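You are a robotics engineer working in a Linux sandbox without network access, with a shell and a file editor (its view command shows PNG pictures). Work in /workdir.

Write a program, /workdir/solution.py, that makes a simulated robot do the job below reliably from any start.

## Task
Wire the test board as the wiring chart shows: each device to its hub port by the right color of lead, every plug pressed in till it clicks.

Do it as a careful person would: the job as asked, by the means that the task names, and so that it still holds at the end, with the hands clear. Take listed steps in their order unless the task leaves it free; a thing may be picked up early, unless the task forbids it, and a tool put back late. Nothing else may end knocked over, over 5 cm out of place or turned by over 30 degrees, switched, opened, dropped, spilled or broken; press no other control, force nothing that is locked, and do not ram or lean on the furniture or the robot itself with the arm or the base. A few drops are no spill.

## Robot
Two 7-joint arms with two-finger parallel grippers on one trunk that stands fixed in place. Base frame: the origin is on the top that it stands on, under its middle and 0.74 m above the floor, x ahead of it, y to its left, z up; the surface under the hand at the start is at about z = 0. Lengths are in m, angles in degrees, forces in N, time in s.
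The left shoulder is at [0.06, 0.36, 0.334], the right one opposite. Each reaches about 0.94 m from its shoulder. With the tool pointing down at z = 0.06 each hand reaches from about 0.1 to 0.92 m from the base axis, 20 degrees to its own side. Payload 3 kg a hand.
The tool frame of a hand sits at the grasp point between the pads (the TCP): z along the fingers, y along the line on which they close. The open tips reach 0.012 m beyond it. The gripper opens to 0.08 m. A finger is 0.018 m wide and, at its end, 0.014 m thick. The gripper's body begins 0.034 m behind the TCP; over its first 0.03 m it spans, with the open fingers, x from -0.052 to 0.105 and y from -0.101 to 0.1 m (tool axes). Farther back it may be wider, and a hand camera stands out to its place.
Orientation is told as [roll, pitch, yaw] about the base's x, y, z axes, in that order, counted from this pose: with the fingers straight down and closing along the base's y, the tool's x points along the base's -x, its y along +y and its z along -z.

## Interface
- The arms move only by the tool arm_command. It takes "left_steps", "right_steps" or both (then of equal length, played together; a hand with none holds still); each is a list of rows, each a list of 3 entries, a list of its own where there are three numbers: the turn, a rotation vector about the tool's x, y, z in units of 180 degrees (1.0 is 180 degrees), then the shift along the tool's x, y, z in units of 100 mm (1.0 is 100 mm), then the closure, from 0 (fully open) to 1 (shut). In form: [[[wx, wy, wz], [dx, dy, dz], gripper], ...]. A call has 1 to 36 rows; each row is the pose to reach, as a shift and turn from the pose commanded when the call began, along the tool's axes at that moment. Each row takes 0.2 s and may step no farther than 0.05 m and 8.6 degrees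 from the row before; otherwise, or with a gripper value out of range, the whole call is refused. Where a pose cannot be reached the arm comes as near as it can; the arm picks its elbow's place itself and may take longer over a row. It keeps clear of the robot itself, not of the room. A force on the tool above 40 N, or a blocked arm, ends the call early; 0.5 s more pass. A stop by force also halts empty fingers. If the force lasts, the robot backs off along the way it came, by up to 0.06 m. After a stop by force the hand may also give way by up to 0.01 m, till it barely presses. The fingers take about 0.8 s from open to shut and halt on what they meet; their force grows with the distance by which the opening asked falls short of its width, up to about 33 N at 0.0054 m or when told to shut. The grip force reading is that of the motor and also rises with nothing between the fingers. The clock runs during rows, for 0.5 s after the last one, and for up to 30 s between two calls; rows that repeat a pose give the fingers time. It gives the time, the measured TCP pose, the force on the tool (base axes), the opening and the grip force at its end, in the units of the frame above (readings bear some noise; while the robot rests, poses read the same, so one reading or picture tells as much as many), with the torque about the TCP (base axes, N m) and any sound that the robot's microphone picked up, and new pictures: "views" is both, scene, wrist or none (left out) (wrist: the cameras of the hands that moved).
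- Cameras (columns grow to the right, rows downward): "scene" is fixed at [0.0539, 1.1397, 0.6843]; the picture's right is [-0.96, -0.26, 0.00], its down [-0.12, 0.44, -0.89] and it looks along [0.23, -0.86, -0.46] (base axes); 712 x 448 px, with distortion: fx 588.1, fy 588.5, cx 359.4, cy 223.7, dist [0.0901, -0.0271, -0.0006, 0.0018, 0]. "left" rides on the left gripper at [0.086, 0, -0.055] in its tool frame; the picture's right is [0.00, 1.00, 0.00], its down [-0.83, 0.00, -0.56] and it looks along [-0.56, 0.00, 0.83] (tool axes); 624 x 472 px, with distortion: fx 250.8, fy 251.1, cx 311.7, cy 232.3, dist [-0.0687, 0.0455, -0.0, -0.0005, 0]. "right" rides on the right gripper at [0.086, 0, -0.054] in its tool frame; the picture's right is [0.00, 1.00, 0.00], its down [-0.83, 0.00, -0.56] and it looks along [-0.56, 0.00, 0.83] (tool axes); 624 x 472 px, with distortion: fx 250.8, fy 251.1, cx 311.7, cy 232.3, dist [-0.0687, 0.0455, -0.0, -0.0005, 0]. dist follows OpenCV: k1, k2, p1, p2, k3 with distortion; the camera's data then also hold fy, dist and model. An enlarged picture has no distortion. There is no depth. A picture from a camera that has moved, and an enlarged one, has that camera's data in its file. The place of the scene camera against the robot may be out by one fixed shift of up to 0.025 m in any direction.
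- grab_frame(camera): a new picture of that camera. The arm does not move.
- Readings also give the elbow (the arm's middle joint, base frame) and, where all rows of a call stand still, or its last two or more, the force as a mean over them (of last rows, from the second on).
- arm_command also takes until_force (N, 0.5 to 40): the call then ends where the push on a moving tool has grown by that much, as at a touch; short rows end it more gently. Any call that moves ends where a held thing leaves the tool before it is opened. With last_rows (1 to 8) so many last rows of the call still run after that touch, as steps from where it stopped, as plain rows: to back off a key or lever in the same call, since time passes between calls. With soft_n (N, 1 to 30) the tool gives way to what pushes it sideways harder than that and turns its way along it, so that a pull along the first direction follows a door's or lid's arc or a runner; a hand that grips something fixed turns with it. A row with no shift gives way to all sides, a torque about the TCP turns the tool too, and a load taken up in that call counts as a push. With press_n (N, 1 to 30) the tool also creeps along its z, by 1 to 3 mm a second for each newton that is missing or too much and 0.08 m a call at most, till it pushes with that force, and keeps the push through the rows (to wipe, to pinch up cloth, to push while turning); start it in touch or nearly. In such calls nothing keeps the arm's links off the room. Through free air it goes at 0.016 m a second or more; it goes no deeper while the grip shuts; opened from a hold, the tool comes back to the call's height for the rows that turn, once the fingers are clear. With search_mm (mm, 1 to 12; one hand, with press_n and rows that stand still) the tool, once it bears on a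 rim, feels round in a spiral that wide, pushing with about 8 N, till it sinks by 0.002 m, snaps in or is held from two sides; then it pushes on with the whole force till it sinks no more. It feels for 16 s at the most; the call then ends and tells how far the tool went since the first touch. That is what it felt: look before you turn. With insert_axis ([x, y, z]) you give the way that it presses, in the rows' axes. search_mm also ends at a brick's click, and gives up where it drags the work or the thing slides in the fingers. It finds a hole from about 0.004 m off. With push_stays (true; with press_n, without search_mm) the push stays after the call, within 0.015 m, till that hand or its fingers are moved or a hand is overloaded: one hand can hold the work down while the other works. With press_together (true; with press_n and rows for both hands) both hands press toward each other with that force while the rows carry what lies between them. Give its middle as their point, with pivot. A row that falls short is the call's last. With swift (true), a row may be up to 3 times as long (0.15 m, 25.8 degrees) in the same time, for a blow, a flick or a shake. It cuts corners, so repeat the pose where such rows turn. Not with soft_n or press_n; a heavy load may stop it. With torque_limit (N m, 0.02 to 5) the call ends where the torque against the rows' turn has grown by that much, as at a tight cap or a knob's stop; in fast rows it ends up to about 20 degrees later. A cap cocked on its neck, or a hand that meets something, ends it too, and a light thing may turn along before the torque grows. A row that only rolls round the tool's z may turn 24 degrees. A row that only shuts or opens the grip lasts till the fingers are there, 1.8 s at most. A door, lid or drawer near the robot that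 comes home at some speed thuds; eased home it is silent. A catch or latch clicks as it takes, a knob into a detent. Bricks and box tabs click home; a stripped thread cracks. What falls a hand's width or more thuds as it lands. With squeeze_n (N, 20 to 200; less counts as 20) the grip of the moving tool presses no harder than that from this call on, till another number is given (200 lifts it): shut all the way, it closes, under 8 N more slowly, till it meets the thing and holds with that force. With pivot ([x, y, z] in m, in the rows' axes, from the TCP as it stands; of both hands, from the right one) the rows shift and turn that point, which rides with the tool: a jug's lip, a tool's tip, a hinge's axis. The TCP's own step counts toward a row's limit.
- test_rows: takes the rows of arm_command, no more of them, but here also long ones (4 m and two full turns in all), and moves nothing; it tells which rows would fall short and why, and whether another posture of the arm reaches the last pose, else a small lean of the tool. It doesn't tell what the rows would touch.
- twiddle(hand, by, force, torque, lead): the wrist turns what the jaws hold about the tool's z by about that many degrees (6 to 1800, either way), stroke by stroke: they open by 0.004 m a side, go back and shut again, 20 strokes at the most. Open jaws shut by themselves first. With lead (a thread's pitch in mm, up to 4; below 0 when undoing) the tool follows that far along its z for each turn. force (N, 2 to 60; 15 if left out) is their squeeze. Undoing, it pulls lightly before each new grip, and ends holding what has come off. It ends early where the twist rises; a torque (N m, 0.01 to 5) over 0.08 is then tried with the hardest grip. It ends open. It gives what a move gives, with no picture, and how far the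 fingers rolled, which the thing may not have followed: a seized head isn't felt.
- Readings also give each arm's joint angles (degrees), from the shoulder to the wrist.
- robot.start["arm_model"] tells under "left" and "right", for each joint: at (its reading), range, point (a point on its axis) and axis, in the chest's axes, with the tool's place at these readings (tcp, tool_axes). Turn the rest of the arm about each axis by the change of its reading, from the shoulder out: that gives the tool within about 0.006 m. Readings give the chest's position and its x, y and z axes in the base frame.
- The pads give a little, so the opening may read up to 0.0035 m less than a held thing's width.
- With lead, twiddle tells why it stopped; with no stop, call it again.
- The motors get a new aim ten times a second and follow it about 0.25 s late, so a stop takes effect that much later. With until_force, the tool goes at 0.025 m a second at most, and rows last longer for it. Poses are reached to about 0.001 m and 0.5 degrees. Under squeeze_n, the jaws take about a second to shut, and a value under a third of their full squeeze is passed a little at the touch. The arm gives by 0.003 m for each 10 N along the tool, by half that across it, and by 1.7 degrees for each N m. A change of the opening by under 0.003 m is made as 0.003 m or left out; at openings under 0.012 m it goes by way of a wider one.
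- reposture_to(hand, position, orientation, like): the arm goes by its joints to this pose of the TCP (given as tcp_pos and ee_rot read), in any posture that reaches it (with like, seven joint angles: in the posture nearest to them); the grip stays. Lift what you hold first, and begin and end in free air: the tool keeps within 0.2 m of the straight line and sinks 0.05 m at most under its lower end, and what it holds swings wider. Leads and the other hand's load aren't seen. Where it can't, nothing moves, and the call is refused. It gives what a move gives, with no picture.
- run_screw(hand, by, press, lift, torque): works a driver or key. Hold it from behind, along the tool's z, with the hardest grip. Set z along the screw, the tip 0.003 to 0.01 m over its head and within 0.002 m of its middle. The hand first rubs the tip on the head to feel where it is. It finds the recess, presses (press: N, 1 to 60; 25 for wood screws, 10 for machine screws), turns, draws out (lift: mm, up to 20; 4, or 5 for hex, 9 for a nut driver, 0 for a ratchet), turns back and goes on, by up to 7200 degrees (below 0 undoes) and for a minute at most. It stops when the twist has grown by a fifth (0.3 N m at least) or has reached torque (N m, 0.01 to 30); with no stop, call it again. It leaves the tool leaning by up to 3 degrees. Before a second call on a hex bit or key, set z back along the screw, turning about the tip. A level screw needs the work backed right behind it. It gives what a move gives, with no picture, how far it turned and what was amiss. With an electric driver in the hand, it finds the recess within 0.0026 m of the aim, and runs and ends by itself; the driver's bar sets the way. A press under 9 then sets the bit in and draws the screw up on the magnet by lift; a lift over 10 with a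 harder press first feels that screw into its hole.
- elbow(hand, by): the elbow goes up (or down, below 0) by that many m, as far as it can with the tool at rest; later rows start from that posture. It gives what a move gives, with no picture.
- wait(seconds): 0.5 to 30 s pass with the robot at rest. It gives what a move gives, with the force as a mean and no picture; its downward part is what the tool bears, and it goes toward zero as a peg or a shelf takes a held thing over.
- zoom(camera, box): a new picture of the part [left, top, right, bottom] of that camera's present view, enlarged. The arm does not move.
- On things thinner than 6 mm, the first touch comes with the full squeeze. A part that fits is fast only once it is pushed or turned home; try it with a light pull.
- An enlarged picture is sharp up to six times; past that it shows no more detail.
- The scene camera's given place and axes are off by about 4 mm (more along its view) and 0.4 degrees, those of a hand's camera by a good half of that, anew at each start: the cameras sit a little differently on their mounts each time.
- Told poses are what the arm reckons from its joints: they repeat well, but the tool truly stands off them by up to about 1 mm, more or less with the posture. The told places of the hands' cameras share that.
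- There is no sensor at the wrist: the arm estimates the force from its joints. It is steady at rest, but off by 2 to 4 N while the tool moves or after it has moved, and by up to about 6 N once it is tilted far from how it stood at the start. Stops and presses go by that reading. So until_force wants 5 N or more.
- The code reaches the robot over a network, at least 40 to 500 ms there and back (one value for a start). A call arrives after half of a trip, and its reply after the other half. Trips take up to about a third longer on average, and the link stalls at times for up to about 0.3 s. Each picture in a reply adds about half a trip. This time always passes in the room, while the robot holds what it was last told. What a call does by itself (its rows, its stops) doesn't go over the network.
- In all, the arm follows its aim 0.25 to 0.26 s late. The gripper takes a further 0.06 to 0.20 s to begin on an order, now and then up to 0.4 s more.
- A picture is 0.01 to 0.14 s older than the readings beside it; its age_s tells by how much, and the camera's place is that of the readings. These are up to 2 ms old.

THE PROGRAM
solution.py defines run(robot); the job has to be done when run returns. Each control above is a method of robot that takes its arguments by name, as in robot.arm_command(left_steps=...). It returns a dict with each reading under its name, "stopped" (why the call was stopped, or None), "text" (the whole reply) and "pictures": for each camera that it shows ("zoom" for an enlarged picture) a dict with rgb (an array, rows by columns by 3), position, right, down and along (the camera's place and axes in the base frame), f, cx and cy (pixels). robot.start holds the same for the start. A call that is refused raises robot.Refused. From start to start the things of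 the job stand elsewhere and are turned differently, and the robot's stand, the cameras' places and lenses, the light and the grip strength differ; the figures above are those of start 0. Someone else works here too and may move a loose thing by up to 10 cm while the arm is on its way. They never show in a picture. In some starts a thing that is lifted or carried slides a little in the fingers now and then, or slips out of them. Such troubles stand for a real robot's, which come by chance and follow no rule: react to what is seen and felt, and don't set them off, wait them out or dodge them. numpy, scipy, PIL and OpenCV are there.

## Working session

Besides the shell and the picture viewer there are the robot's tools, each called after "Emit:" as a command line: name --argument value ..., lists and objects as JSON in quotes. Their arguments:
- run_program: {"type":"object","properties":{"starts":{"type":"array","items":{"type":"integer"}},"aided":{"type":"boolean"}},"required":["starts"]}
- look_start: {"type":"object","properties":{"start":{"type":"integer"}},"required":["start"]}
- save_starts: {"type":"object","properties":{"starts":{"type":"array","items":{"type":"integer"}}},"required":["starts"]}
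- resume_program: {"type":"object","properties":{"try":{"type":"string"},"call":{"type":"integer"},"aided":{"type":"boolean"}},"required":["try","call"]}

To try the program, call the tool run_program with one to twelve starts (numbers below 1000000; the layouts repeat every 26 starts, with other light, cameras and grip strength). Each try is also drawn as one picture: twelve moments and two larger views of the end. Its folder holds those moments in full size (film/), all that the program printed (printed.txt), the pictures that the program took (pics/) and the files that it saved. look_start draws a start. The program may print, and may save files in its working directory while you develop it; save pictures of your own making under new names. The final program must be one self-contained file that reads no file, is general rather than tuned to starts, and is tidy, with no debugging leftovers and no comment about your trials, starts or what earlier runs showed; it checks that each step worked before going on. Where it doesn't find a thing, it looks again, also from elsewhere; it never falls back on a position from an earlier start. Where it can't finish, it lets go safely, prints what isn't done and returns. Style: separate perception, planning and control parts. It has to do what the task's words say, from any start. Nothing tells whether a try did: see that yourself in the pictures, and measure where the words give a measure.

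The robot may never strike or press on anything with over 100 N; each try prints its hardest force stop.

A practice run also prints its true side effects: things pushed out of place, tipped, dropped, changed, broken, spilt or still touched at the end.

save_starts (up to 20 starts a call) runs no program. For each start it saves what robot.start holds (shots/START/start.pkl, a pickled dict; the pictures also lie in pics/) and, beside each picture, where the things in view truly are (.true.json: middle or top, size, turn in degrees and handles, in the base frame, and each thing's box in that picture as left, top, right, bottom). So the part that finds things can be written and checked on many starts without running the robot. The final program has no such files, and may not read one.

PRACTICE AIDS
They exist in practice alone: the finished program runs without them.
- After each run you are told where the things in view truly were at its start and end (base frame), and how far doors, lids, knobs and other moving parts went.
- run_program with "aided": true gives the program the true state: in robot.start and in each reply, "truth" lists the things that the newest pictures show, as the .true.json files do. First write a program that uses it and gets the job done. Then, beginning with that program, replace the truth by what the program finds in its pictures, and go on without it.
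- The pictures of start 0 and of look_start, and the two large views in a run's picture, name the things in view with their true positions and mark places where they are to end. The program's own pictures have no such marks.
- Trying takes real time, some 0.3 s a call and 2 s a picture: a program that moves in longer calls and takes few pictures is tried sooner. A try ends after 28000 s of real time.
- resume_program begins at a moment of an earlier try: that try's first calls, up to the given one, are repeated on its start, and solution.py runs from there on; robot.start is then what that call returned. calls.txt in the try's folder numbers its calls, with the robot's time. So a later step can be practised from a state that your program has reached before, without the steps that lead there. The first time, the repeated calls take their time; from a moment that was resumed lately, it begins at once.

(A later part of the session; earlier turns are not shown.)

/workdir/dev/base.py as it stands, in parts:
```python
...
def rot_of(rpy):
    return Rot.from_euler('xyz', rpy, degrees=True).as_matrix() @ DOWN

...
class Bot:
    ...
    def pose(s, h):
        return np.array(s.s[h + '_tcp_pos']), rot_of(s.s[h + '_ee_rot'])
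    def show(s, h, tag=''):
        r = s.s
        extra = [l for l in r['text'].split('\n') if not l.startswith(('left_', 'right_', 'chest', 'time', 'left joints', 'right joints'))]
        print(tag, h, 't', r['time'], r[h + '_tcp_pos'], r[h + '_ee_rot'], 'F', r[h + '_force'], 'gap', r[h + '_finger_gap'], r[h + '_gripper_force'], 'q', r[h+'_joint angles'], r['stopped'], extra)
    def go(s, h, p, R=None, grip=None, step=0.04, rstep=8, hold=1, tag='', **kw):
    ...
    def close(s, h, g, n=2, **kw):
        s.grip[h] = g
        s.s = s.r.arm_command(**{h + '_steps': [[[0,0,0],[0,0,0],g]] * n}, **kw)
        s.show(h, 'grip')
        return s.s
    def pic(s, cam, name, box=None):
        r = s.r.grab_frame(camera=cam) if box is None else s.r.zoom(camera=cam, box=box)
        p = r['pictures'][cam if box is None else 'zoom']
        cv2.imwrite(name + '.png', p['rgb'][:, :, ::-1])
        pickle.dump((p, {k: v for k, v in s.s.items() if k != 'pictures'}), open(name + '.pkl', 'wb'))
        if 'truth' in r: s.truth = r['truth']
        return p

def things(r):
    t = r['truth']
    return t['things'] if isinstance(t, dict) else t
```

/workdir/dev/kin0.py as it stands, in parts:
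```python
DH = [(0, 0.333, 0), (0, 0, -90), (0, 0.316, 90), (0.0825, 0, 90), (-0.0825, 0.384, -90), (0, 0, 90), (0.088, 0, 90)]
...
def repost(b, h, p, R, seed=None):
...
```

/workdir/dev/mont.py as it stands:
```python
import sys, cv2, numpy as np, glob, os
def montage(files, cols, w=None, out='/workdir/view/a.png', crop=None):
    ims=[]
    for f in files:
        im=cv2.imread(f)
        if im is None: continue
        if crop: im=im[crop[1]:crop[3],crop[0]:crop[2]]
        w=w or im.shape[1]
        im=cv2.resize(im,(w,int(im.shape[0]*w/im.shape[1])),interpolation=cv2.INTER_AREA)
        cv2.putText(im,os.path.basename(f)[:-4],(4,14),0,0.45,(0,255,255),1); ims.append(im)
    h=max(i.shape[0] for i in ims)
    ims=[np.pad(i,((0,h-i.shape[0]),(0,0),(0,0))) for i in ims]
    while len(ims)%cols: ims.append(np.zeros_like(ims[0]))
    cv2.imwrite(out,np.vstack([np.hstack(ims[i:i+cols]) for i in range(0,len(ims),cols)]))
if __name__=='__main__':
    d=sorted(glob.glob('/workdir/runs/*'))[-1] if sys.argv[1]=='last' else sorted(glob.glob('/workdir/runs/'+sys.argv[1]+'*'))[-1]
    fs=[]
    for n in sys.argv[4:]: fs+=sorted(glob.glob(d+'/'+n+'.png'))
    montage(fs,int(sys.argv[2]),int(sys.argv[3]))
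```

View /workdir/view/a.png

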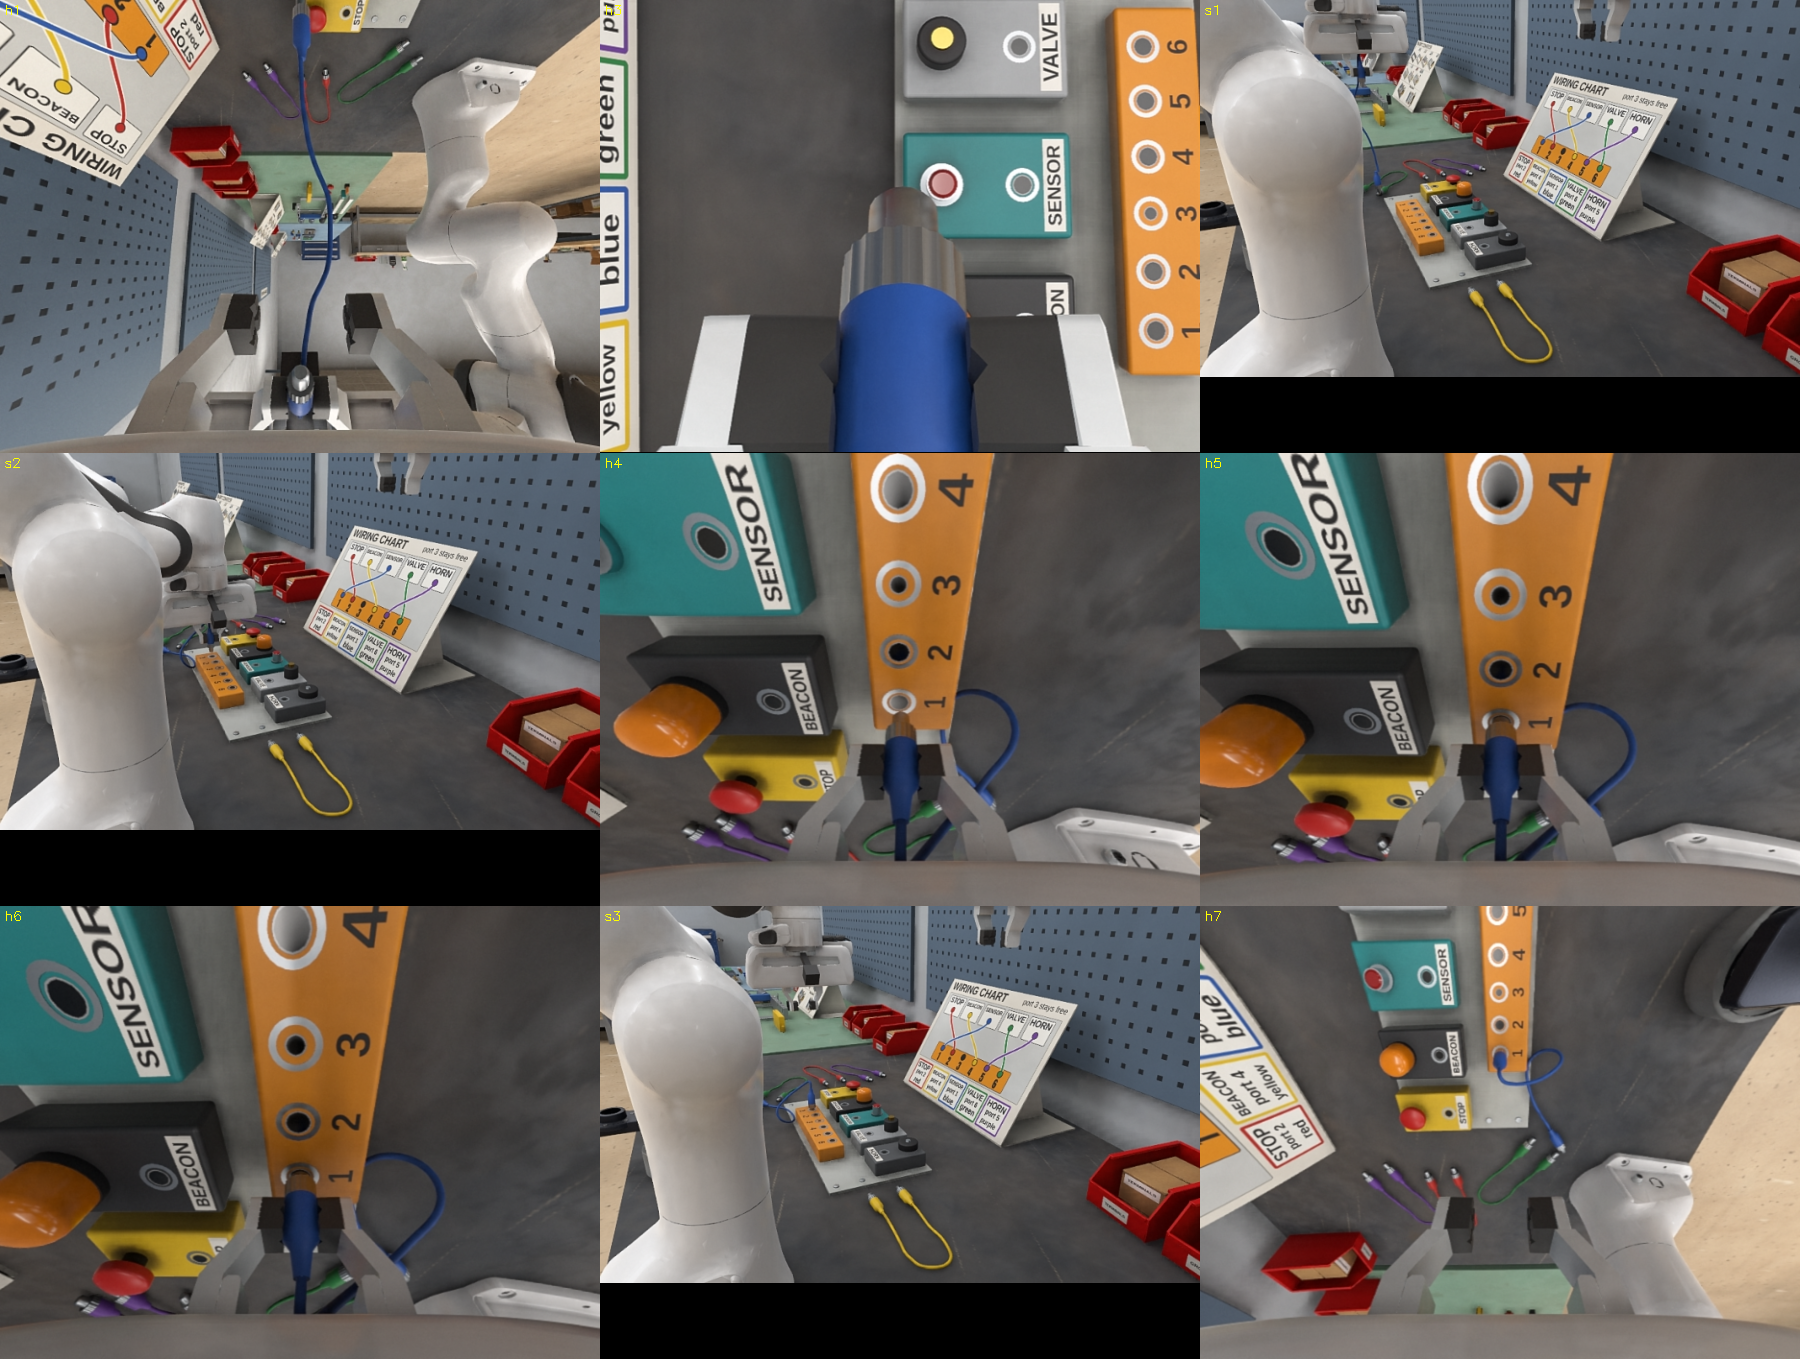

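```bash
cd /workdir; cat runs/007_start1/calls.txt | tail -12 | head -6; cat > dev/e5.py <<'EOF'
def run(robot):
    b = Bot(robot)
    for k in range(7):
        p, R = b.pose('left')
        b.s = robot.arm_command(left_steps=[[[0,0,0],[0,0,0.015],1.0]] * 4); b.show('left', 'press')
        print([(t['centre'], t['foot_top_z'], t['tilt']) for t in things(b.s) if 'blue plug' in t['name']])
    print([k for k in b.s if not k.startswith(('left_','right_'))])
    b.pic('left', 'h6', [234, 220, 390, 338])
    b.close('left', 0.7, 2)
    p, R = b.pose('left')
    b.go('left', p + [0, 0, 0.1], R, step=0.02)
    b.pic('left', 'h7')
    print([t for t in things({'truth': b.truth}) if 'blue plug' in t['name']])
EOF
cat dev/base.py dev/kin0.py dev/e5.py > solution.py
```

```text
30 41.6 s arm_command
31 43.4 s arm_command
32 43.5 s grab_frame
33 43.6 s grab_frame
34 46.2 s arm_command
35 46.3 s grab_frame
```

Emit:
resume_program --try "007_start1" --call 35 --aided true

```text
start 1: the program ran to its end; ended at 59 s after 11 calls; force stops 0; side effects: none; picture: runs/008_start1/film.png
truly, at the start (base frame, m): red lead middle [0.352, 0.412, 0.004]; red plug middle [0.344, 0.312, 0.008], turned -171.0 degrees; red plug middle [0.393, 0.321, 0.008], turned -171.0 degrees; yellow lead middle [0.306, -0.359, 0.004]; yellow plug middle [0.278, -0.263, 0.008], turned 2.0 degrees; yellow plug middle [0.327, -0.261, 0.008], turned -178.0 degrees; blue lead middle [0.483, -0.372, 0.004]; blue plug middle [0.419, -0.296, 0.008], turned -156.0 degrees; blue plug middle [0.464, -0.274, 0.008], turned 26.0 degrees; green lead middle [0.263, 0.338, 0.004]; green plug middle [0.225, 0.246, 0.008], turned -37.0 degrees; purple lead middle [0.44, 0.397, 0.004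]; purple plug middle [0.457, 0.298, 0.008], turned 24.0 degrees; purple plug middle [0.502, 0.319, 0.008], turned -156.0 degrees; wiring chart middle [0.653, 0.041, 0.133], turned -87.0 degrees; parts carton middle [0.687, 0.55, 0.032], turned -85.0 degrees
truly, at the end (base frame, m): red lead middle [0.352, 0.412, 0.004]; red plug middle [0.344, 0.312, 0.008], turned -171.0 degrees; red plug middle [0.393, 0.321, 0.008], turned -171.0 degrees; yellow lead middle [0.306, -0.359, 0.004]; yellow plug middle [0.278, -0.263, 0.008], turned 2.0 degrees; yellow plug middle [0.327, -0.261, 0.008], turned -178.0 degrees; blue lead middle [0.219, 0.144, 0.036]; blue plug middle [0.286, 0.252, 0.008], turned 142.0 degrees; blue plug middle [0.26, 0.08, 0.05], turned -80.0 degrees; green lead middle [0.263, 0.338, 0.004]; green plug middle [0.185, 0.276, 0.008], turned 143.0 degrees; green plug middle [0.225, 0.246, 0.008], turned 142.0 degrees; purple lead middle [0.44, 0.397, 0.004]; purple plug middle [0.457, 0.298, 0.008], turned 24.0 degrees; purple plug middle [0.502, 0.319, 0.008], turned -156.0 degrees; wiring chart middle [0.653, 0.041, 0.133], turned -87.0 degrees
press left t 47.5 [0.2602, 0.0811, 0.0652] [0.0, -0.1, 89.9] F [-0.4, -1.3, 4.0] gap 0.014 29.1 q [-30.8, -48.5, 104.5, 157.3, 83.3, 46.9, 90.1] None []
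[([0.285, 0.252, 0.008], [-0.003, 0.018], 90), ([0.26, 0.081, 0.056], [0.029, 0.083], 1)]
press left t 48.9 [0.2602, 0.0811, 0.0647] [0.1, -0.1, 89.9] F [-1.2, 0.0, 6.4] gap 0.014 29.1 q [-30.9, -48.5, 104.6, 157.2, 83.3, 46.9, 90.1] None []
[([0.285, 0.252, 0.008], [-0.003, 0.018], 90), ([0.26, 0.081, 0.056], [0.029, 0.082], 1)]
press left t 50.3 [0.2601, 0.0811, 0.0641] [-0.1, 0.0, 90.0] F [1.0, 0.1, 7.2] gap 0.014 29.3 q [-30.9, -48.5, 104.8, 157.3, 83.7, 46.6, 90.0] None []
[([0.285, 0.252, 0.008], [-0.003, 0.018], 90), ([0.26, 0.081, 0.055], [0.028, 0.082], 1)]
press left t 51.6 [0.2603, 0.0812, 0.0635] [0.1, -0.1, 90.0] F [-2.6, 0.7, 11.4] gap 0.014 29.3 q [-31.2, -48.5, 105.0, 157.1, 83.6, 46.8, 89.9] None []
[([0.285, 0.252, 0.008], [-0.003, 0.018], 90), ([0.26, 0.081, 0.054], [0.028, 0.081], 1)]
press left t 53.0 [0.2603, 0.0813, 0.0627] [0.0, 0.0, 90.0] F [-0.6, 0.0, 15.1] gap 0.014 29.0 q [-31.3, -48.5, 105.2, 157.2, 84.0, 46.6, 89.8] None []
[([0.285, 0.252, 0.008], [-0.003, 0.018], 90), ([0.26, 0.081, 0.054], [0.027, 0.08], 1)]
press left t 54.4 [0.2603, 0.0813, 0.0625] [-0.1, 0.0, 90.0] F [-0.8, 0.1, 16.6] gap 0.014 28.5 q [-31.3, -48.5, 105.3, 157.1, 84.0, 46.6, 89.7] None []
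[([0.285, 0.252, 0.008], [-0.003, 0.018], 90), ([0.26, 0.081, 0.053], [0.027, 0.08], 1)]
press left t 55.7 [0.2602, 0.0811, 0.0588] [-0.1, -0.1, 89.9] F [0.7, -0.3, 10.2] gap 0.014 28.9 q [-31.9, -48.8, 106.2, 156.9, 84.8, 46.3, 89.3] None ['heard: snap']
[([0.286, 0.252, 0.008], [-0.003, 0.018], 90), ([0.26, 0.081, 0.05], [0.023, 0.077], 1)]
['stopped', 'text', 'time', "left joints allow a turn about the tool's z of", 'chest position', 'chest axes', 'heard', 'truth', 'pictures']
grip left t 57.5 [0.2601, 0.0811, 0.059] [-0.2, -0.1, 89.9] F [-0.6, 0.5, 2.3] gap 0.024 0.0 q [-31.9, -48.7, 106.2, 156.9, 84.7, 46.3, 89.4] None []
 left t 59.2 [0.2601, 0.0819, 0.1552] [-0.2, 0.0, 89.9] F [0.7, -0.2, 1.9] gap 0.024 0.1 q [-13.6, -50.8, 79.7, 160.7, 65.9, 56.5, 99.3] None []
[{'name': 'blue plug', 'centre': [0.286, 0.252, 0.008], 'size': [0.015, 0.015, 0.053], 'yaw': 142.0, 'tilt': 90, 'foot_top_z': [-0.003, 0.018]}, {'name': 'blue plug', 'centre': [0.26, 0.08, 0.05], 'size': [0.015, 0.015, 0.053], 'yaw': -80.0, 'tilt': 1, 'foot_top_z': [0.023, 0.077]}]
```

```bash
cd /workdir; cut -c1-330 $(ls -d runs/* | tail -1)/printed.txt | head -6
```

```text
press left t 47.5 [0.2602, 0.0811, 0.0652] [0.0, -0.1, 89.9] F [-0.4, -1.3, 4.0] gap 0.014 29.1 q [-30.8, -48.5, 104.5, 157.3, 83.3, 46.9, 90.1] None []
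[([0.285, 0.252, 0.008], [-0.003, 0.018], 90), ([0.26, 0.081, 0.056], [0.029, 0.083], 1)]
press left t 48.9 [0.2602, 0.0811, 0.0647] [0.1, -0.1, 89.9] F [-1.2, 0.0, 6.4] gap 0.014 29.1 q [-30.9, -48.5, 104.6, 157.2, 83.3, 46.9, 90.1] None []
[([0.285, 0.252, 0.008], [-0.003, 0.018], 90), ([0.26, 0.081, 0.056], [0.029, 0.082], 1)]
press left t 50.3 [0.2601, 0.0811, 0.0641] [-0.1, 0.0, 90.0] F [1.0, 0.1, 7.2] gap 0.014 29.3 q [-30.9, -48.5, 104.8, 157.3, 83.7, 46.6, 90.0] None []
[([0.285, 0.252, 0.008], [-0.003, 0.018], 90), ([0.26, 0.081, 0.055], [0.028, 0.082], 1)]
```

```bash
cd /workdir
cat > dev/e6.py <<'EOF'
def run(robot):
    b = Bot(robot)
    for h, k in (('left', 1), ('right', -1)):
        p, R = b.pose(h)
        b.go(h, [p[0] - 0.04, p[1], 0.42], R)
    repost(b, 'left', [0.38, 0.27, 0.42], rot_of([0, 15, 0]))
    repost(b, 'right', [0.38, -0.27, 0.42], rot_of([0, 15, 0]))
    b.s = robot.wait(seconds=0.5)
    b.pic('left', 'oL'); T = things({'truth': b.truth})
    b.pic('right', 'oR'); T += things({'truth': b.truth})
    repost(b, 'right', [0.25, -0.58, 0.48], rot_of([0, 0, -45]))
    repost(b, 'left', [0.36, -0.02, 0.40], rot_of([0, -15, 0])); b.s = robot.wait(seconds=0.5)
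    b.pic('left', 'cL'); T += things({'truth': b.truth})
    repost(b, 'left', [0.33, -0.04, 0.2], rot_of([0, 25, 0])); b.s = robot.wait(seconds=0.5)
    b.pic('left', 'bL'); T += things({'truth': b.truth})
    json.dump(T, open('truth.json', 'w'))
EOF
sed -i "s/^        print(tag, h, 't'/        if VERBOSE: print(tag, h, 't'/; s/^DOWN = /VERBOSE = True\nDOWN = /" dev/base.py; sed -i "/print('ik'/d" dev/kin0.py
cat dev/base.py dev/kin0.py dev/e6.py | sed 's/^VERBOSE = True/VERBOSE = False/' > solution.py
```

```text
(no output)
```

Emit:
run_program --starts '[0,1,2,3,4,5,6,7,8,9,10,11]' --aided true

```text
start 0: the program ran to its end; ended at 15 s after 14 calls; force stops 0; side effects: none; picture: runs/009_start0/film.png
truly, at the start (base frame, m): red lead middle [0.308, 0.374, 0.005]; red plug middle [0.339, 0.278, 0.007], turned 33.0 degrees; red plug middle [0.381, 0.306, 0.007], turned 31.0 degrees; yellow lead middle [0.288, -0.389, 0.004]; yellow plug middle [0.219, -0.316, 0.008], turned 29.0 degrees; yellow plug middle [0.263, -0.292, 0.008], turned -151.0 degrees; blue lead middle [0.385, -0.355, 0.004]; blue plug middle [0.366, -0.257, 0.008], turned 176.0 degrees; blue plug middle [0.416, -0.26, 0.008], turned -3.0 degrees; green lead middle [0.283, 0.393, 0.004]; green plug middle [0.238, 0.305, 0.008], turned 168.0 degrees; green plug middle [0.286, 0.293, 0.008], turned -9.0 degrees; purple lead middle [0.455, 0.373, 0.004]; purple plug middle [0.43, 0.276, 0.008], turned 0.0 degrees; purple plug middle [0.48, 0.276, 0.008], turned 180.0 degrees; wiring chart middle [0.625, 0.061, 0.133], turned -96.0 degrees
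truly, at the end (base frame, m): red lead middle [0.308, 0.374, 0.005]; red plug middle [0.339, 0.278, 0.007], turned 33.0 degrees; red plug middle [0.381, 0.306, 0.007], turned 31.0 degrees; yellow lead middle [0.288, -0.389, 0.004]; yellow plug middle [0.219, -0.316, 0.008], turned 29.0 degrees; yellow plug middle [0.263, -0.292, 0.008], turned -151.0 degrees; blue lead middle [0.385, -0.355, 0.004]; blue plug middle [0.366, -0.257, 0.008], turned 176.0 degrees; blue plug middle [0.416, -0.26, 0.008], turned -3.0 degrees; green lead middle [0.283, 0.393, 0.004]; green plug middle [0.238, 0.305, 0.008], turned 168.0 degrees; green plug middle [0.286, 0.293, 0.008], turned -9.0 degrees; purple lead middle [0.455, 0.373, 0.004]; purple plug middle [0.43, 0.276, 0.008], turned 0.0 degrees; purple plug middle [0.48, 0.276, 0.008], turned 180.0 degrees; wiring chart middle [0.625, 0.061, 0.133], turned -96.0 degrees

start 1: the program ran to its end; ended at 16 s after 14 calls; force stops 0; side effects: none; picture: runs/009_start1/film.png
truly, at the start (base frame, m): red lead middle [0.352, 0.412, 0.004]; red plug middle [0.344, 0.312, 0.008], turned -171.0 degrees; red plug middle [0.393, 0.321, 0.008], turned -171.0 degrees; yellow lead middle [0.306, -0.359, 0.004]; yellow plug middle [0.278, -0.263, 0.008], turned 2.0 degrees; yellow plug middle [0.327, -0.261, 0.008], turned -178.0 degrees; blue lead middle [0.483, -0.372, 0.004]; blue plug middle [0.419, -0.296, 0.008], turned -156.0 degrees; blue plug middle [0.464, -0.274, 0.008], turned 26.0 degrees; green lead middle [0.263, 0.338, 0.004]; green plug middle [0.225, 0.246, 0.008], turned -37.0 degrees; purple lead middle [0.44, 0.397, 0.004]; purple plug middle [0.457, 0.298, 0.008], turned 24.0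 degrees; purple plug middle [0.502, 0.319, 0.008], turned -156.0 degrees; wiring chart middle [0.653, 0.041, 0.133], turned -87.0 degrees; parts carton middle [0.687, 0.55, 0.032], turned -85.0 degrees
truly, at the end (base frame, m): red lead middle [0.352, 0.412, 0.004]; red plug middle [0.344, 0.312, 0.008], turned -171.0 degrees; red plug middle [0.393, 0.321, 0.008], turned -171.0 degrees; yellow lead middle [0.306, -0.359, 0.004]; yellow plug middle [0.278, -0.263, 0.008], turned 2.0 degrees; yellow plug middle [0.327, -0.261, 0.008], turned -178.0 degrees; blue lead middle [0.483, -0.372, 0.004]; blue plug middle [0.419, -0.296, 0.008], turned -156.0 degrees; blue plug middle [0.464, -0.274, 0.008], turned 26.0 degrees; green lead middle [0.263, 0.338, 0.004]; green plug middle [0.185, 0.276, 0.008], turned 143.0 degrees; green plug middle [0.225, 0.246, 0.008], turned -37.0 degrees; purple lead middle [0.44, 0.397, 0.004]; purple plug middle [0.457, 0.298, 0.008], turned 24.0 degrees; purple plug middle [0.502, 0.319, 0.008], turned -156.0 degrees; wiring chart middle [0.653, 0.041, 0.133], turned -87.0 degrees

start 2: the program ran to its end; ended at 17 s after 14 calls; force stops 0; side effects: none; picture: runs/009_start2/film.png
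truly, at the start (base frame, m): red lead middle [0.299, 0.374, 0.004]; red plug middle [0.332, 0.276, 0.008], turned -147.0 degrees; red plug middle [0.37, 0.31, 0.008], turned -152.0 degrees; yellow lead middle [0.255, -0.354, 0.004]; yellow plug middle [0.219, -0.262, 0.008], turned 7.0 degrees; yellow plug middle [0.268, -0.255, 0.008], turned -173.0 degrees; blue lead middle [0.464, -0.342, 0.004]; blue plug middle [0.395, -0.269, 0.008], turned -152.0 degrees; blue plug middle [0.439, -0.245, 0.008], turned 29.0 degrees; green lead middle [0.252, 0.38, 0.005]; green plug middle [0.203, 0.295, 0.007], turned -16.0 degrees; green plug middle [0.241, 0.28, 0.007], turned -17.0 degrees; purple lead middle [0.454, 0.348, 0.004]; purple plug middle [0.421, 0.253, 0.008], turned -4.0 degrees; purple plug middle [0.471, 0.25, 0.008], turned 176.0 degrees; wiring chart middle [0.606, 0.024, 0.133], turned -92.0 degrees
truly, at the end (base frame, m): red lead middle [0.299, 0.374, 0.004]; red plug middle [0.332, 0.276, 0.008], turned -147.0 degrees; red plug middle [0.37, 0.31, 0.008], turned -152.0 degrees; yellow lead middle [0.255, -0.354, 0.004]; yellow plug middle [0.219, -0.262, 0.008], turned 7.0 degrees; yellow plug middle [0.268, -0.255, 0.008], turned -173.0 degrees; blue lead middle [0.464, -0.342, 0.004]; blue plug middle [0.395, -0.269, 0.008], turned -152.0 degrees; blue plug middle [0.439, -0.245, 0.008], turned 29.0 degrees; green lead middle [0.252, 0.38, 0.005]; green plug middle [0.203, 0.295, 0.007], turned -16.0 degrees; green plug middle [0.241, 0.28, 0.007], turned -17.0 degrees; purple lead middle [0.454, 0.348, 0.004]; purple plug middle [0.421, 0.253, 0.008], turned -4.0 degrees; purple plug middle [0.471, 0.25, 0.008], turned 176.0 degrees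; wiring chart middle [0.606, 0.024, 0.133], turned -92.0 degrees

start 3: the program ran to its end; ended at 16 s after 14 calls; force stops 0; side effects: none; picture: runs/009_start3/film.png
truly, at the start (base frame, m): red lead middle [0.478, 0.196, 0.005]; red plug middle [0.446, 0.104, 0.008], turned -11.0 degrees; red plug middle [0.495, 0.095, 0.008], turned 169.0 degrees; yellow lead middle [0.274, -0.477, 0.004]; yellow plug middle [0.215, -0.397, 0.008], turned 22.0 degrees; yellow plug middle [0.262, -0.378, 0.008], turned -159.0 degrees; blue lead middle [0.463, -0.451, 0.004]; blue plug middle [0.392, -0.38, 0.008], turned -151.0 degrees; blue plug middle [0.436, -0.354, 0.008], turned 31.0 degrees; green lead middle [0.149, 0.145, 0.004]; green plug middle [0.138, 0.046, 0.008], turned -172.0 degrees; green plug middle [0.187, 0.053, 0.008], turned 8.0 degrees; purple lead middle [0.433, 0.283, 0.004]; purple plug middle [0.409, 0.186, 0.008], turned 1.0 degrees; purple plug middle [0.46, 0.187, 0.008], turned -179.0 degrees; wiring chart middle [0.591, -0.218, 0.133], turned -84.0 degrees
truly, at the end (base frame, m): red lead middle [0.478, 0.196, 0.005]; red plug middle [0.446, 0.104, 0.008], turned -11.0 degrees; red plug middle [0.495, 0.095, 0.008], turned 169.0 degrees; yellow lead middle [0.274, -0.477, 0.004]; yellow plug middle [0.215, -0.397, 0.008], turned 22.0 degrees; yellow plug middle [0.262, -0.378, 0.008], turned -159.0 degrees; blue lead middle [0.463, -0.451, 0.004]; blue plug middle [0.392, -0.38, 0.008], turned -151.0 degrees; blue plug middle [0.436, -0.354, 0.008], turned 31.0 degrees; green lead middle [0.149, 0.145, 0.004]; green plug middle [0.138, 0.046, 0.008], turned -172.0 degrees; green plug middle [0.187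, 0.053, 0.008], turned 8.0 degrees; purple lead middle [0.433, 0.283, 0.004]; purple plug middle [0.409, 0.186, 0.008], turned 1.0 degrees; purple plug middle [0.46, 0.187, 0.008], turned -179.0 degrees; wiring chart middle [0.591, -0.218, 0.133], turned -84.0 degrees

start 4: the program ran to its end; ended at 20 s after 14 calls; force stops 0; side effects: none; picture: runs/009_start4/film.png
truly, at the start (base frame, m): red lead middle [0.35, 0.421, 0.004]; red plug middle [0.327, 0.323, 0.008], turned -180.0 degrees; red plug middle [0.377, 0.324, 0.008], turned -179.0 degrees; yellow lead middle [0.21, -0.332, 0.004]; yellow plug middle [0.22, -0.233, 0.008], turned -20.0 degrees; yellow plug middle [0.267, -0.251, 0.008], turned 159.0 degrees; blue lead middle [0.339, -0.335, 0.004]; blue plug middle [0.353, -0.236, 0.008], turned 156.0 degrees; blue plug middle [0.399, -0.255, 0.008], turned -22.0 degrees; green lead middle [0.215, 0.46, 0.004]; green plug middle [0.188, 0.364, 0.008], turned 178.0 degrees; green plug middle [0.237, 0.363, 0.008], turned -1.0 degrees; purple lead middle [0.389, 0.499, 0.005]; purple plug middle [0.362, 0.402, 0.007], turned 178.0 degrees; purple plug middle [0.411, 0.401, 0.007], turned 178.0 degrees; wiring chart middle [0.612, 0.104, 0.133], turned -89.0 degrees
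truly, at the end (base frame, m): red lead middle [0.35, 0.421, 0.004]; red plug middle [0.327, 0.323, 0.008], turned -180.0 degrees; red plug middle [0.377, 0.324, 0.008], turned -179.0 degrees; yellow lead middle [0.21, -0.332, 0.004]; yellow plug middle [0.22, -0.233, 0.008], turned -20.0 degrees; yellow plug middle [0.267, -0.251, 0.008], turned 159.0 degrees; blue lead middle [0.339, -0.335, 0.004]; blue plug middle [0.353, -0.236, 0.008], turned 156.0 degrees; blue plug middle [0.399, -0.255, 0.008], turned -22.0 degrees; green lead middle [0.215, 0.46, 0.004]; green plug middle [0.188, 0.364, 0.008], turned 178.0 degrees; green plug middle [0.237, 0.363, 0.008], turned -1.0 degrees; purple lead middle [0.389, 0.499, 0.005]; purple plug middle [0.362, 0.402, 0.007], turned 178.0 degrees; purple plug middle [0.411, 0.401, 0.007], turned 178.0 degrees; wiring chart middle [0.612, 0.104, 0.133], turned -89.0 degrees

start 5: the program ran to its end; ended at 19 s after 14 calls; force stops 0; side effects: none; picture: runs/009_start5/film.png
truly, at the start (base frame, m): red lead middle [0.377, 0.368, 0.004]; red plug middle [0.321, 0.285, 0.008], turned 160.0 degrees; red plug middle [0.367, 0.268, 0.008], turned -16.0 degrees; yellow lead middle [0.283, -0.4, 0.004]; yellow plug middle [0.277, -0.3, 0.008], turned -11.0 degrees; yellow plug middle [0.326, -0.31, 0.008], turned 169.0 degrees; blue lead middle [0.454, -0.404, 0.004]; blue plug middle [0.389, -0.328, 0.008], turned -155.0 degrees; blue plug middle [0.434, -0.306, 0.008], turned 27.0 degrees; green lead middle [0.209, 0.395, 0.004]; green plug middle [0.168, 0.305, 0.008], turned 170.0 degrees; green plug middle [0.217, 0.296, 0.008], turned -10.0 degrees; purple lead middle [0.409, 0.341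, 0.005]; purple plug middle [0.433, 0.243, 0.007], turned 29.0 degrees; purple plug middle [0.476, 0.268, 0.007], turned 27.0 degrees; wiring chart middle [0.644, 0.071, 0.133], turned -88.0 degrees
truly, at the end (base frame, m): red lead middle [0.377, 0.368, 0.004]; red plug middle [0.321, 0.285, 0.008], turned 160.0 degrees; red plug middle [0.367, 0.268, 0.008], turned -16.0 degrees; yellow lead middle [0.283, -0.4, 0.004]; yellow plug middle [0.277, -0.3, 0.008], turned -11.0 degrees; yellow plug middle [0.326, -0.31, 0.008], turned 169.0 degrees; blue lead middle [0.454, -0.404, 0.004]; blue plug middle [0.389, -0.328, 0.008], turned -155.0 degrees; blue plug middle [0.434, -0.306, 0.008], turned 27.0 degrees; green plug middle [0.168, 0.305, 0.008], turned 170.0 degrees; green plug middle [0.217, 0.296, 0.008], turned -10.0 degrees; purple lead middle [0.409, 0.341, 0.005]; purple plug middle [0.433, 0.243, 0.007], turned 29.0 degrees; purple plug middle [0.476, 0.268, 0.007], turned 27.0 degrees; wiring chart middle [0.644, 0.071, 0.133], turned -88.0 degrees

start 6: the program ran to its end; ended at 16 s after 14 calls; force stops 0; side effects: none; picture: runs/009_start6/film.png
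truly, at the start (base frame, m): red lead middle [0.345, 0.416, 0.004]; red plug middle [0.333, 0.317, 0.008], turned -173.0 degrees; red plug middle [0.383, 0.323, 0.008], turned -173.0 degrees; yellow lead middle [0.254, -0.417, 0.004]; yellow plug middle [0.24, -0.318, 0.008], turned -7.0 degrees; yellow plug middle [0.29, -0.324, 0.008], turned 173.0 degrees; blue lead middle [0.51, -0.381, 0.004]; blue plug middle [0.431, -0.319, 0.008], turned -144.0 degrees; blue plug middle [0.471, -0.288, 0.008], turned 38.0 degrees; green plug middle [0.255, 0.261, 0.008], turned 10.0 degrees; purple lead middle [0.575, 0.365, 0.004]; purple plug middle [0.516, 0.284, 0.008], turned -22.0 degrees; purple plug middle [0.562, 0.266, 0.008], turned 158.0 degrees; wiring chart middle [0.633, -0.04, 0.133], turned -85.0 degrees; parts carton middle [0.687, 0.55, 0.032], turned -85.0 degrees; parts bin middle [0.675, 0.55, 0.038], turned -87.0 degrees
truly, at the end (base frame, m): red lead middle [0.345, 0.416, 0.004]; red plug middle [0.333, 0.317, 0.008], turned -173.0 degrees; red plug middle [0.383, 0.323, 0.008], turned -173.0 degrees; yellow lead middle [0.254, -0.417, 0.004]; yellow plug middle [0.24, -0.318, 0.008], turned -7.0 degrees; yellow plug middle [0.29, -0.324, 0.008], turned 173.0 degrees; blue lead middle [0.51, -0.381, 0.004]; blue plug middle [0.431, -0.319, 0.008], turned -144.0 degrees; blue plug middle [0.471, -0.288, 0.008], turned 38.0 degrees; green lead middle [0.214, 0.352, 0.004]; green plug middle [0.206, 0.252, 0.008], turned -170.0 degrees; green plug middle [0.255, 0.261, 0.008], turned 10.0 degrees; purple lead middle [0.575, 0.365, 0.004]; purple plug middle [0.516, 0.284, 0.008], turned -22.0 degrees; purple plug middle [0.562, 0.266, 0.008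], turned 158.0 degrees; wiring chart middle [0.633, -0.04, 0.133], turned -85.0 degrees

start 7: the program ran to its end; ended at 19 s after 14 calls; force stops 0; side effects: none; picture: runs/009_start7/film.png
truly, at the start (base frame, m): red lead middle [0.392, 0.405, 0.006]; red plug middle [0.323, 0.328, 0.007], turned -30.0 degrees; red plug middle [0.367, 0.312, 0.007], turned -30.0 degrees; yellow lead middle [0.195, -0.363, 0.004]; yellow plug middle [0.169, -0.267, 0.008], turned 1.0 degrees; yellow plug middle [0.219, -0.266, 0.008], turned -179.0 degrees; blue lead middle [0.387, -0.413, 0.004]; blue plug middle [0.388, -0.313, 0.008], turned 164.0 degrees; blue plug middle [0.436, -0.325, 0.008], turned -14.0 degrees; green lead middle [0.26, 0.411, 0.004]; green plug middle [0.229, 0.316, 0.008], turned 176.0 degrees; green plug middle [0.279, 0.313, 0.008], turned -3.0 degrees; purple lead middle [0.404, 0.382, 0.007]; purple plug middle [0.412, 0.293, 0.008], turned 15.0 degrees; purple plug middle [0.441, 0.29, 0.007], turned 29.0 degrees; wiring chart middle [0.632, 0.121, 0.133], turned -84.0 degrees
truly, at the end (base frame, m): red lead middle [0.392, 0.405, 0.006]; red plug middle [0.323, 0.328, 0.007], turned -30.0 degrees; red plug middle [0.367, 0.312, 0.007], turned -30.0 degrees; yellow lead middle [0.195, -0.363, 0.004]; yellow plug middle [0.169, -0.267, 0.008], turned 1.0 degrees; yellow plug middle [0.219, -0.266, 0.008], turned -179.0 degrees; blue lead middle [0.387, -0.413, 0.004]; blue plug middle [0.388, -0.313, 0.008], turned 164.0 degrees; blue plug middle [0.436, -0.325, 0.008], turned -14.0 degrees; green lead middle [0.26, 0.411, 0.004]; green plug middle [0.229, 0.316, 0.008], turned 176.0 degrees; green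 plug middle [0.279, 0.313, 0.008], turned -3.0 degrees; purple lead middle [0.404, 0.382, 0.007]; purple plug middle [0.412, 0.293, 0.008], turned 15.0 degrees; purple plug middle [0.441, 0.29, 0.007], turned 29.0 degrees; wiring chart middle [0.632, 0.121, 0.133], turned -84.0 degrees

start 8: the program ran to its end; ended at 15 s after 14 calls; force stops 0; side effects: none; picture: runs/009_start8/film.png
truly, at the start (base frame, m): red lead middle [0.362, 0.384, 0.004]; red plug middle [0.347, 0.285, 0.008], turned -175.0 degrees; red plug middle [0.397, 0.29, 0.008], turned 6.0 degrees; yellow lead middle [0.322, -0.376, 0.004]; yellow plug middle [0.262, -0.296, 0.008], turned 22.0 degrees; yellow plug middle [0.309, -0.277, 0.008], turned -158.0 degrees; blue lead middle [0.446, -0.399, 0.004]; blue plug middle [0.413, -0.304, 0.008], turned -176.0 degrees; blue plug middle [0.463, -0.3, 0.008], turned 5.0 degrees; green lead middle [0.264, 0.354, 0.004]; green plug middle [0.253, 0.255, 0.008], turned -172.0 degrees; green plug middle [0.303, 0.262, 0.008], turned 8.0 degrees; purple lead middle [0.432, 0.373, 0.004]; purple plug middle [0.451, 0.274, 0.008], turned 26.0 degrees; purple plug middle [0.496, 0.296, 0.008], turned -154.0 degrees; wiring chart middle [0.557, -0.017, 0.133], turned -92.0 degrees
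truly, at the end (base frame, m): red lead middle [0.362, 0.384, 0.004]; red plug middle [0.347, 0.285, 0.008], turned -175.0 degrees; red plug middle [0.397, 0.29, 0.008], turned 6.0 degrees; yellow lead middle [0.322, -0.376, 0.004]; yellow plug middle [0.262, -0.296, 0.008], turned 22.0 degrees; yellow plug middle [0.309, -0.277, 0.008], turned -158.0 degrees; blue lead middle [0.446, -0.399, 0.004]; blue plug middle [0.413, -0.304, 0.008], turned -176.0 degrees; blue plug middle [0.463, -0.3, 0.008], turned 5.0 degrees; green lead middle [0.264, 0.354, 0.004]; green plug middle [0.253, 0.255, 0.008], turned -172.0 degrees; green plug middle [0.303, 0.262, 0.008], turned 8.0 degrees; purple lead middle [0.432, 0.373, 0.004]; purple plug middle [0.451, 0.274, 0.008], turned 26.0 degrees; purple plug middle [0.496, 0.296, 0.008], turned -154.0 degrees; wiring chart middle [0.557, -0.017, 0.133], turned -92.0 degrees

start 9: the program ran to its end; ended at 18 s after 14 calls; force stops 0; side effects: none; picture: runs/009_start9/film.png
truly, at the start (base frame, m): red lead middle [0.375, 0.364, 0.004]; red plug middle [0.339, 0.271, 0.008], turned 173.0 degrees; red plug middle [0.389, 0.265, 0.008], turned 173.0 degrees; yellow lead middle [0.261, -0.382, 0.004]; yellow plug middle [0.196, -0.306, 0.008], turned 26.0 degrees; yellow plug middle [0.241, -0.284, 0.008], turned -154.0 degrees; blue lead middle [0.488, -0.39, 0.004]; blue plug middle [0.427, -0.312, 0.008], turned -157.0 degrees; blue plug middle [0.472, -0.291, 0.008], turned 24.0 degrees; green lead middle [0.237, 0.326, 0.004]; green plug middle [0.159, 0.263, 0.008], turned 143.0 degrees; green plug middle [0.199, 0.233, 0.008], turned -36.0 degrees; purple lead middle [0.443, 0.347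, 0.004]; purple plug middle [0.429, 0.248, 0.008], turned 7.0 degrees; purple plug middle [0.479, 0.254, 0.008], turned -174.0 degrees; wiring chart middle [0.628, 0.096, 0.133], turned -95.0 degrees
truly, at the end (base frame, m): red lead middle [0.375, 0.364, 0.004]; red plug middle [0.339, 0.271, 0.008], turned 173.0 degrees; red plug middle [0.389, 0.265, 0.008], turned 173.0 degrees; yellow lead middle [0.261, -0.382, 0.004]; yellow plug middle [0.196, -0.306, 0.008], turned 26.0 degrees; yellow plug middle [0.241, -0.284, 0.008], turned -154.0 degrees; blue lead middle [0.488, -0.39, 0.004]; blue plug middle [0.427, -0.312, 0.008], turned -157.0 degrees; blue plug middle [0.472, -0.291, 0.008], turned 24.0 degrees; green lead middle [0.237, 0.326, 0.004]; green plug middle [0.159, 0.263, 0.008], turned 143.0 degrees; green plug middle [0.199, 0.233, 0.008], turned -36.0 degrees; purple lead middle [0.443, 0.347, 0.004]; purple plug middle [0.429, 0.248, 0.008], turned 7.0 degrees; purple plug middle [0.479, 0.254, 0.008], turned -174.0 degrees; wiring chart middle [0.628, 0.096, 0.133], turned -95.0 degrees

start 10: the program ran to its end; ended at 18 s after 14 calls; force stops 0; side effects: none; picture: runs/009_start10/film.png
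truly, at the start (base frame, m): red lead middle [0.368, 0.408, 0.005]; red plug middle [0.336, 0.311, 0.008], turned 179.0 degrees; red plug middle [0.385, 0.311, 0.008], turned 0.0 degrees; yellow lead middle [0.239, -0.41, 0.004]; yellow plug middle [0.264, -0.314, 0.008], turned -29.0 degrees; yellow plug middle [0.307, -0.338, 0.008], turned 151.0 degrees; blue lead middle [0.415, -0.379, 0.004]; blue plug middle [0.422, -0.279, 0.008], turned 160.0 degrees; blue plug middle [0.47, -0.295, 0.008], turned -18.0 degrees; green lead middle [0.21, 0.371, 0.004]; green plug middle [0.156, 0.287, 0.008], turned 162.0 degrees; green plug middle [0.204, 0.272, 0.008], turned -18.0 degrees; purple lead middle [0.434, 0.373, 0.007]; purple plug middle [0.441, 0.274, 0.007], turned 17.0 degrees; purple plug middle [0.488, 0.288, 0.007], turned 19.0 degrees; wiring chart middle [0.592, 0.017, 0.133], turned -93.0 degrees
truly, at the end (base frame, m): red lead middle [0.368, 0.408, 0.005]; red plug middle [0.336, 0.311, 0.008], turned 179.0 degrees; red plug middle [0.385, 0.311, 0.008], turned 0.0 degrees; yellow lead middle [0.239, -0.41, 0.004]; yellow plug middle [0.264, -0.314, 0.008], turned -29.0 degrees; yellow plug middle [0.307, -0.338, 0.008], turned 151.0 degrees; blue lead middle [0.415, -0.379, 0.004]; blue plug middle [0.422, -0.279, 0.008], turned 160.0 degrees; blue plug middle [0.47, -0.295, 0.008], turned -18.0 degrees; green lead middle [0.21, 0.371, 0.004]; green plug middle [0.156, 0.287, 0.008], turned 162.0 degrees; green plug middle [0.204, 0.272, 0.008], turned -18.0 degrees; purple lead middle [0.434, 0.373, 0.007]; purple plug middle [0.441, 0.274, 0.007], turned 17.0 degrees; purple plug middle [0.488, 0.288, 0.007], turned 19.0 degrees; wiring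 chart middle [0.592, 0.017, 0.133], turned -93.0 degrees

start 11: the program ran to its end; ended at 17 s after 14 calls; force stops 0; side effects: none; picture: runs/009_start11/film.png
truly, at the start (base frame, m): red lead middle [0.346, 0.251, 0.004]; red plug middle [0.334, 0.152, 0.008], turned -173.0 degrees; red plug middle [0.383, 0.158, 0.008], turned -173.0 degrees; yellow lead middle [0.231, -0.447, 0.004]; yellow plug middle [0.219, -0.348, 0.008], turned -7.0 degrees; yellow plug middle [0.269, -0.355, 0.008], turned 173.0 degrees; blue lead middle [0.345, -0.445, 0.004]; blue plug middle [0.318, -0.349, 0.008], turned 180.0 degrees; blue plug middle [0.369, -0.348, 0.008], turned 1.0 degrees; green lead middle [0.182, 0.22, 0.004]; green plug middle [0.12, 0.142, 0.008], turned 156.0 degrees; green plug middle [0.166, 0.121, 0.008], turned -24.0 degrees; purple lead middle [0.512, 0.272, 0.004]; purple plug middle [0.491, 0.174, 0.008], turned 2.0 degrees; purple plug middle [0.541, 0.176, 0.008], turned -178.0 degrees; parts carton middle [0.687, -0.53, 0.032], turned -90.0 degrees
truly, at the end (base frame, m): red lead middle [0.346, 0.251, 0.004]; red plug middle [0.334, 0.152, 0.008], turned -173.0 degrees; red plug middle [0.383, 0.158, 0.008], turned -173.0 degrees; yellow lead middle [0.231, -0.447, 0.004]; yellow plug middle [0.219, -0.348, 0.008], turned -7.0 degrees; yellow plug middle [0.269, -0.355, 0.008], turned 173.0 degrees; blue lead middle [0.345, -0.445, 0.004]; blue plug middle [0.318, -0.349, 0.008], turned 180.0 degrees; blue plug middle [0.369, -0.348, 0.008], turned 1.0 degrees; green lead middle [0.182, 0.22, 0.004]; green plug middle [0.12, 0.142, 0.008], turned 156.0 degrees; green plug middle [0.166, 0.121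, 0.008], turned -24.0 degrees; purple lead middle [0.512, 0.272, 0.004]; purple plug middle [0.491, 0.174, 0.008], turned 2.0 degrees; purple plug middle [0.541, 0.176, 0.008], turned -178.0 degrees; wiring chart middle [0.597, -0.11, 0.133], turned -106.0 degrees
```

```bash
cd /workdir; python3 -c "
import sys; sys.path.insert(0,'dev')
from mont import *
fs=['runs/009_start%d/%s.png'%(i,n) for i in (3,7,11) for n in ('oL','oR','cL','bL')]
montage(fs,4,480)"
```

```text
(no output)
```

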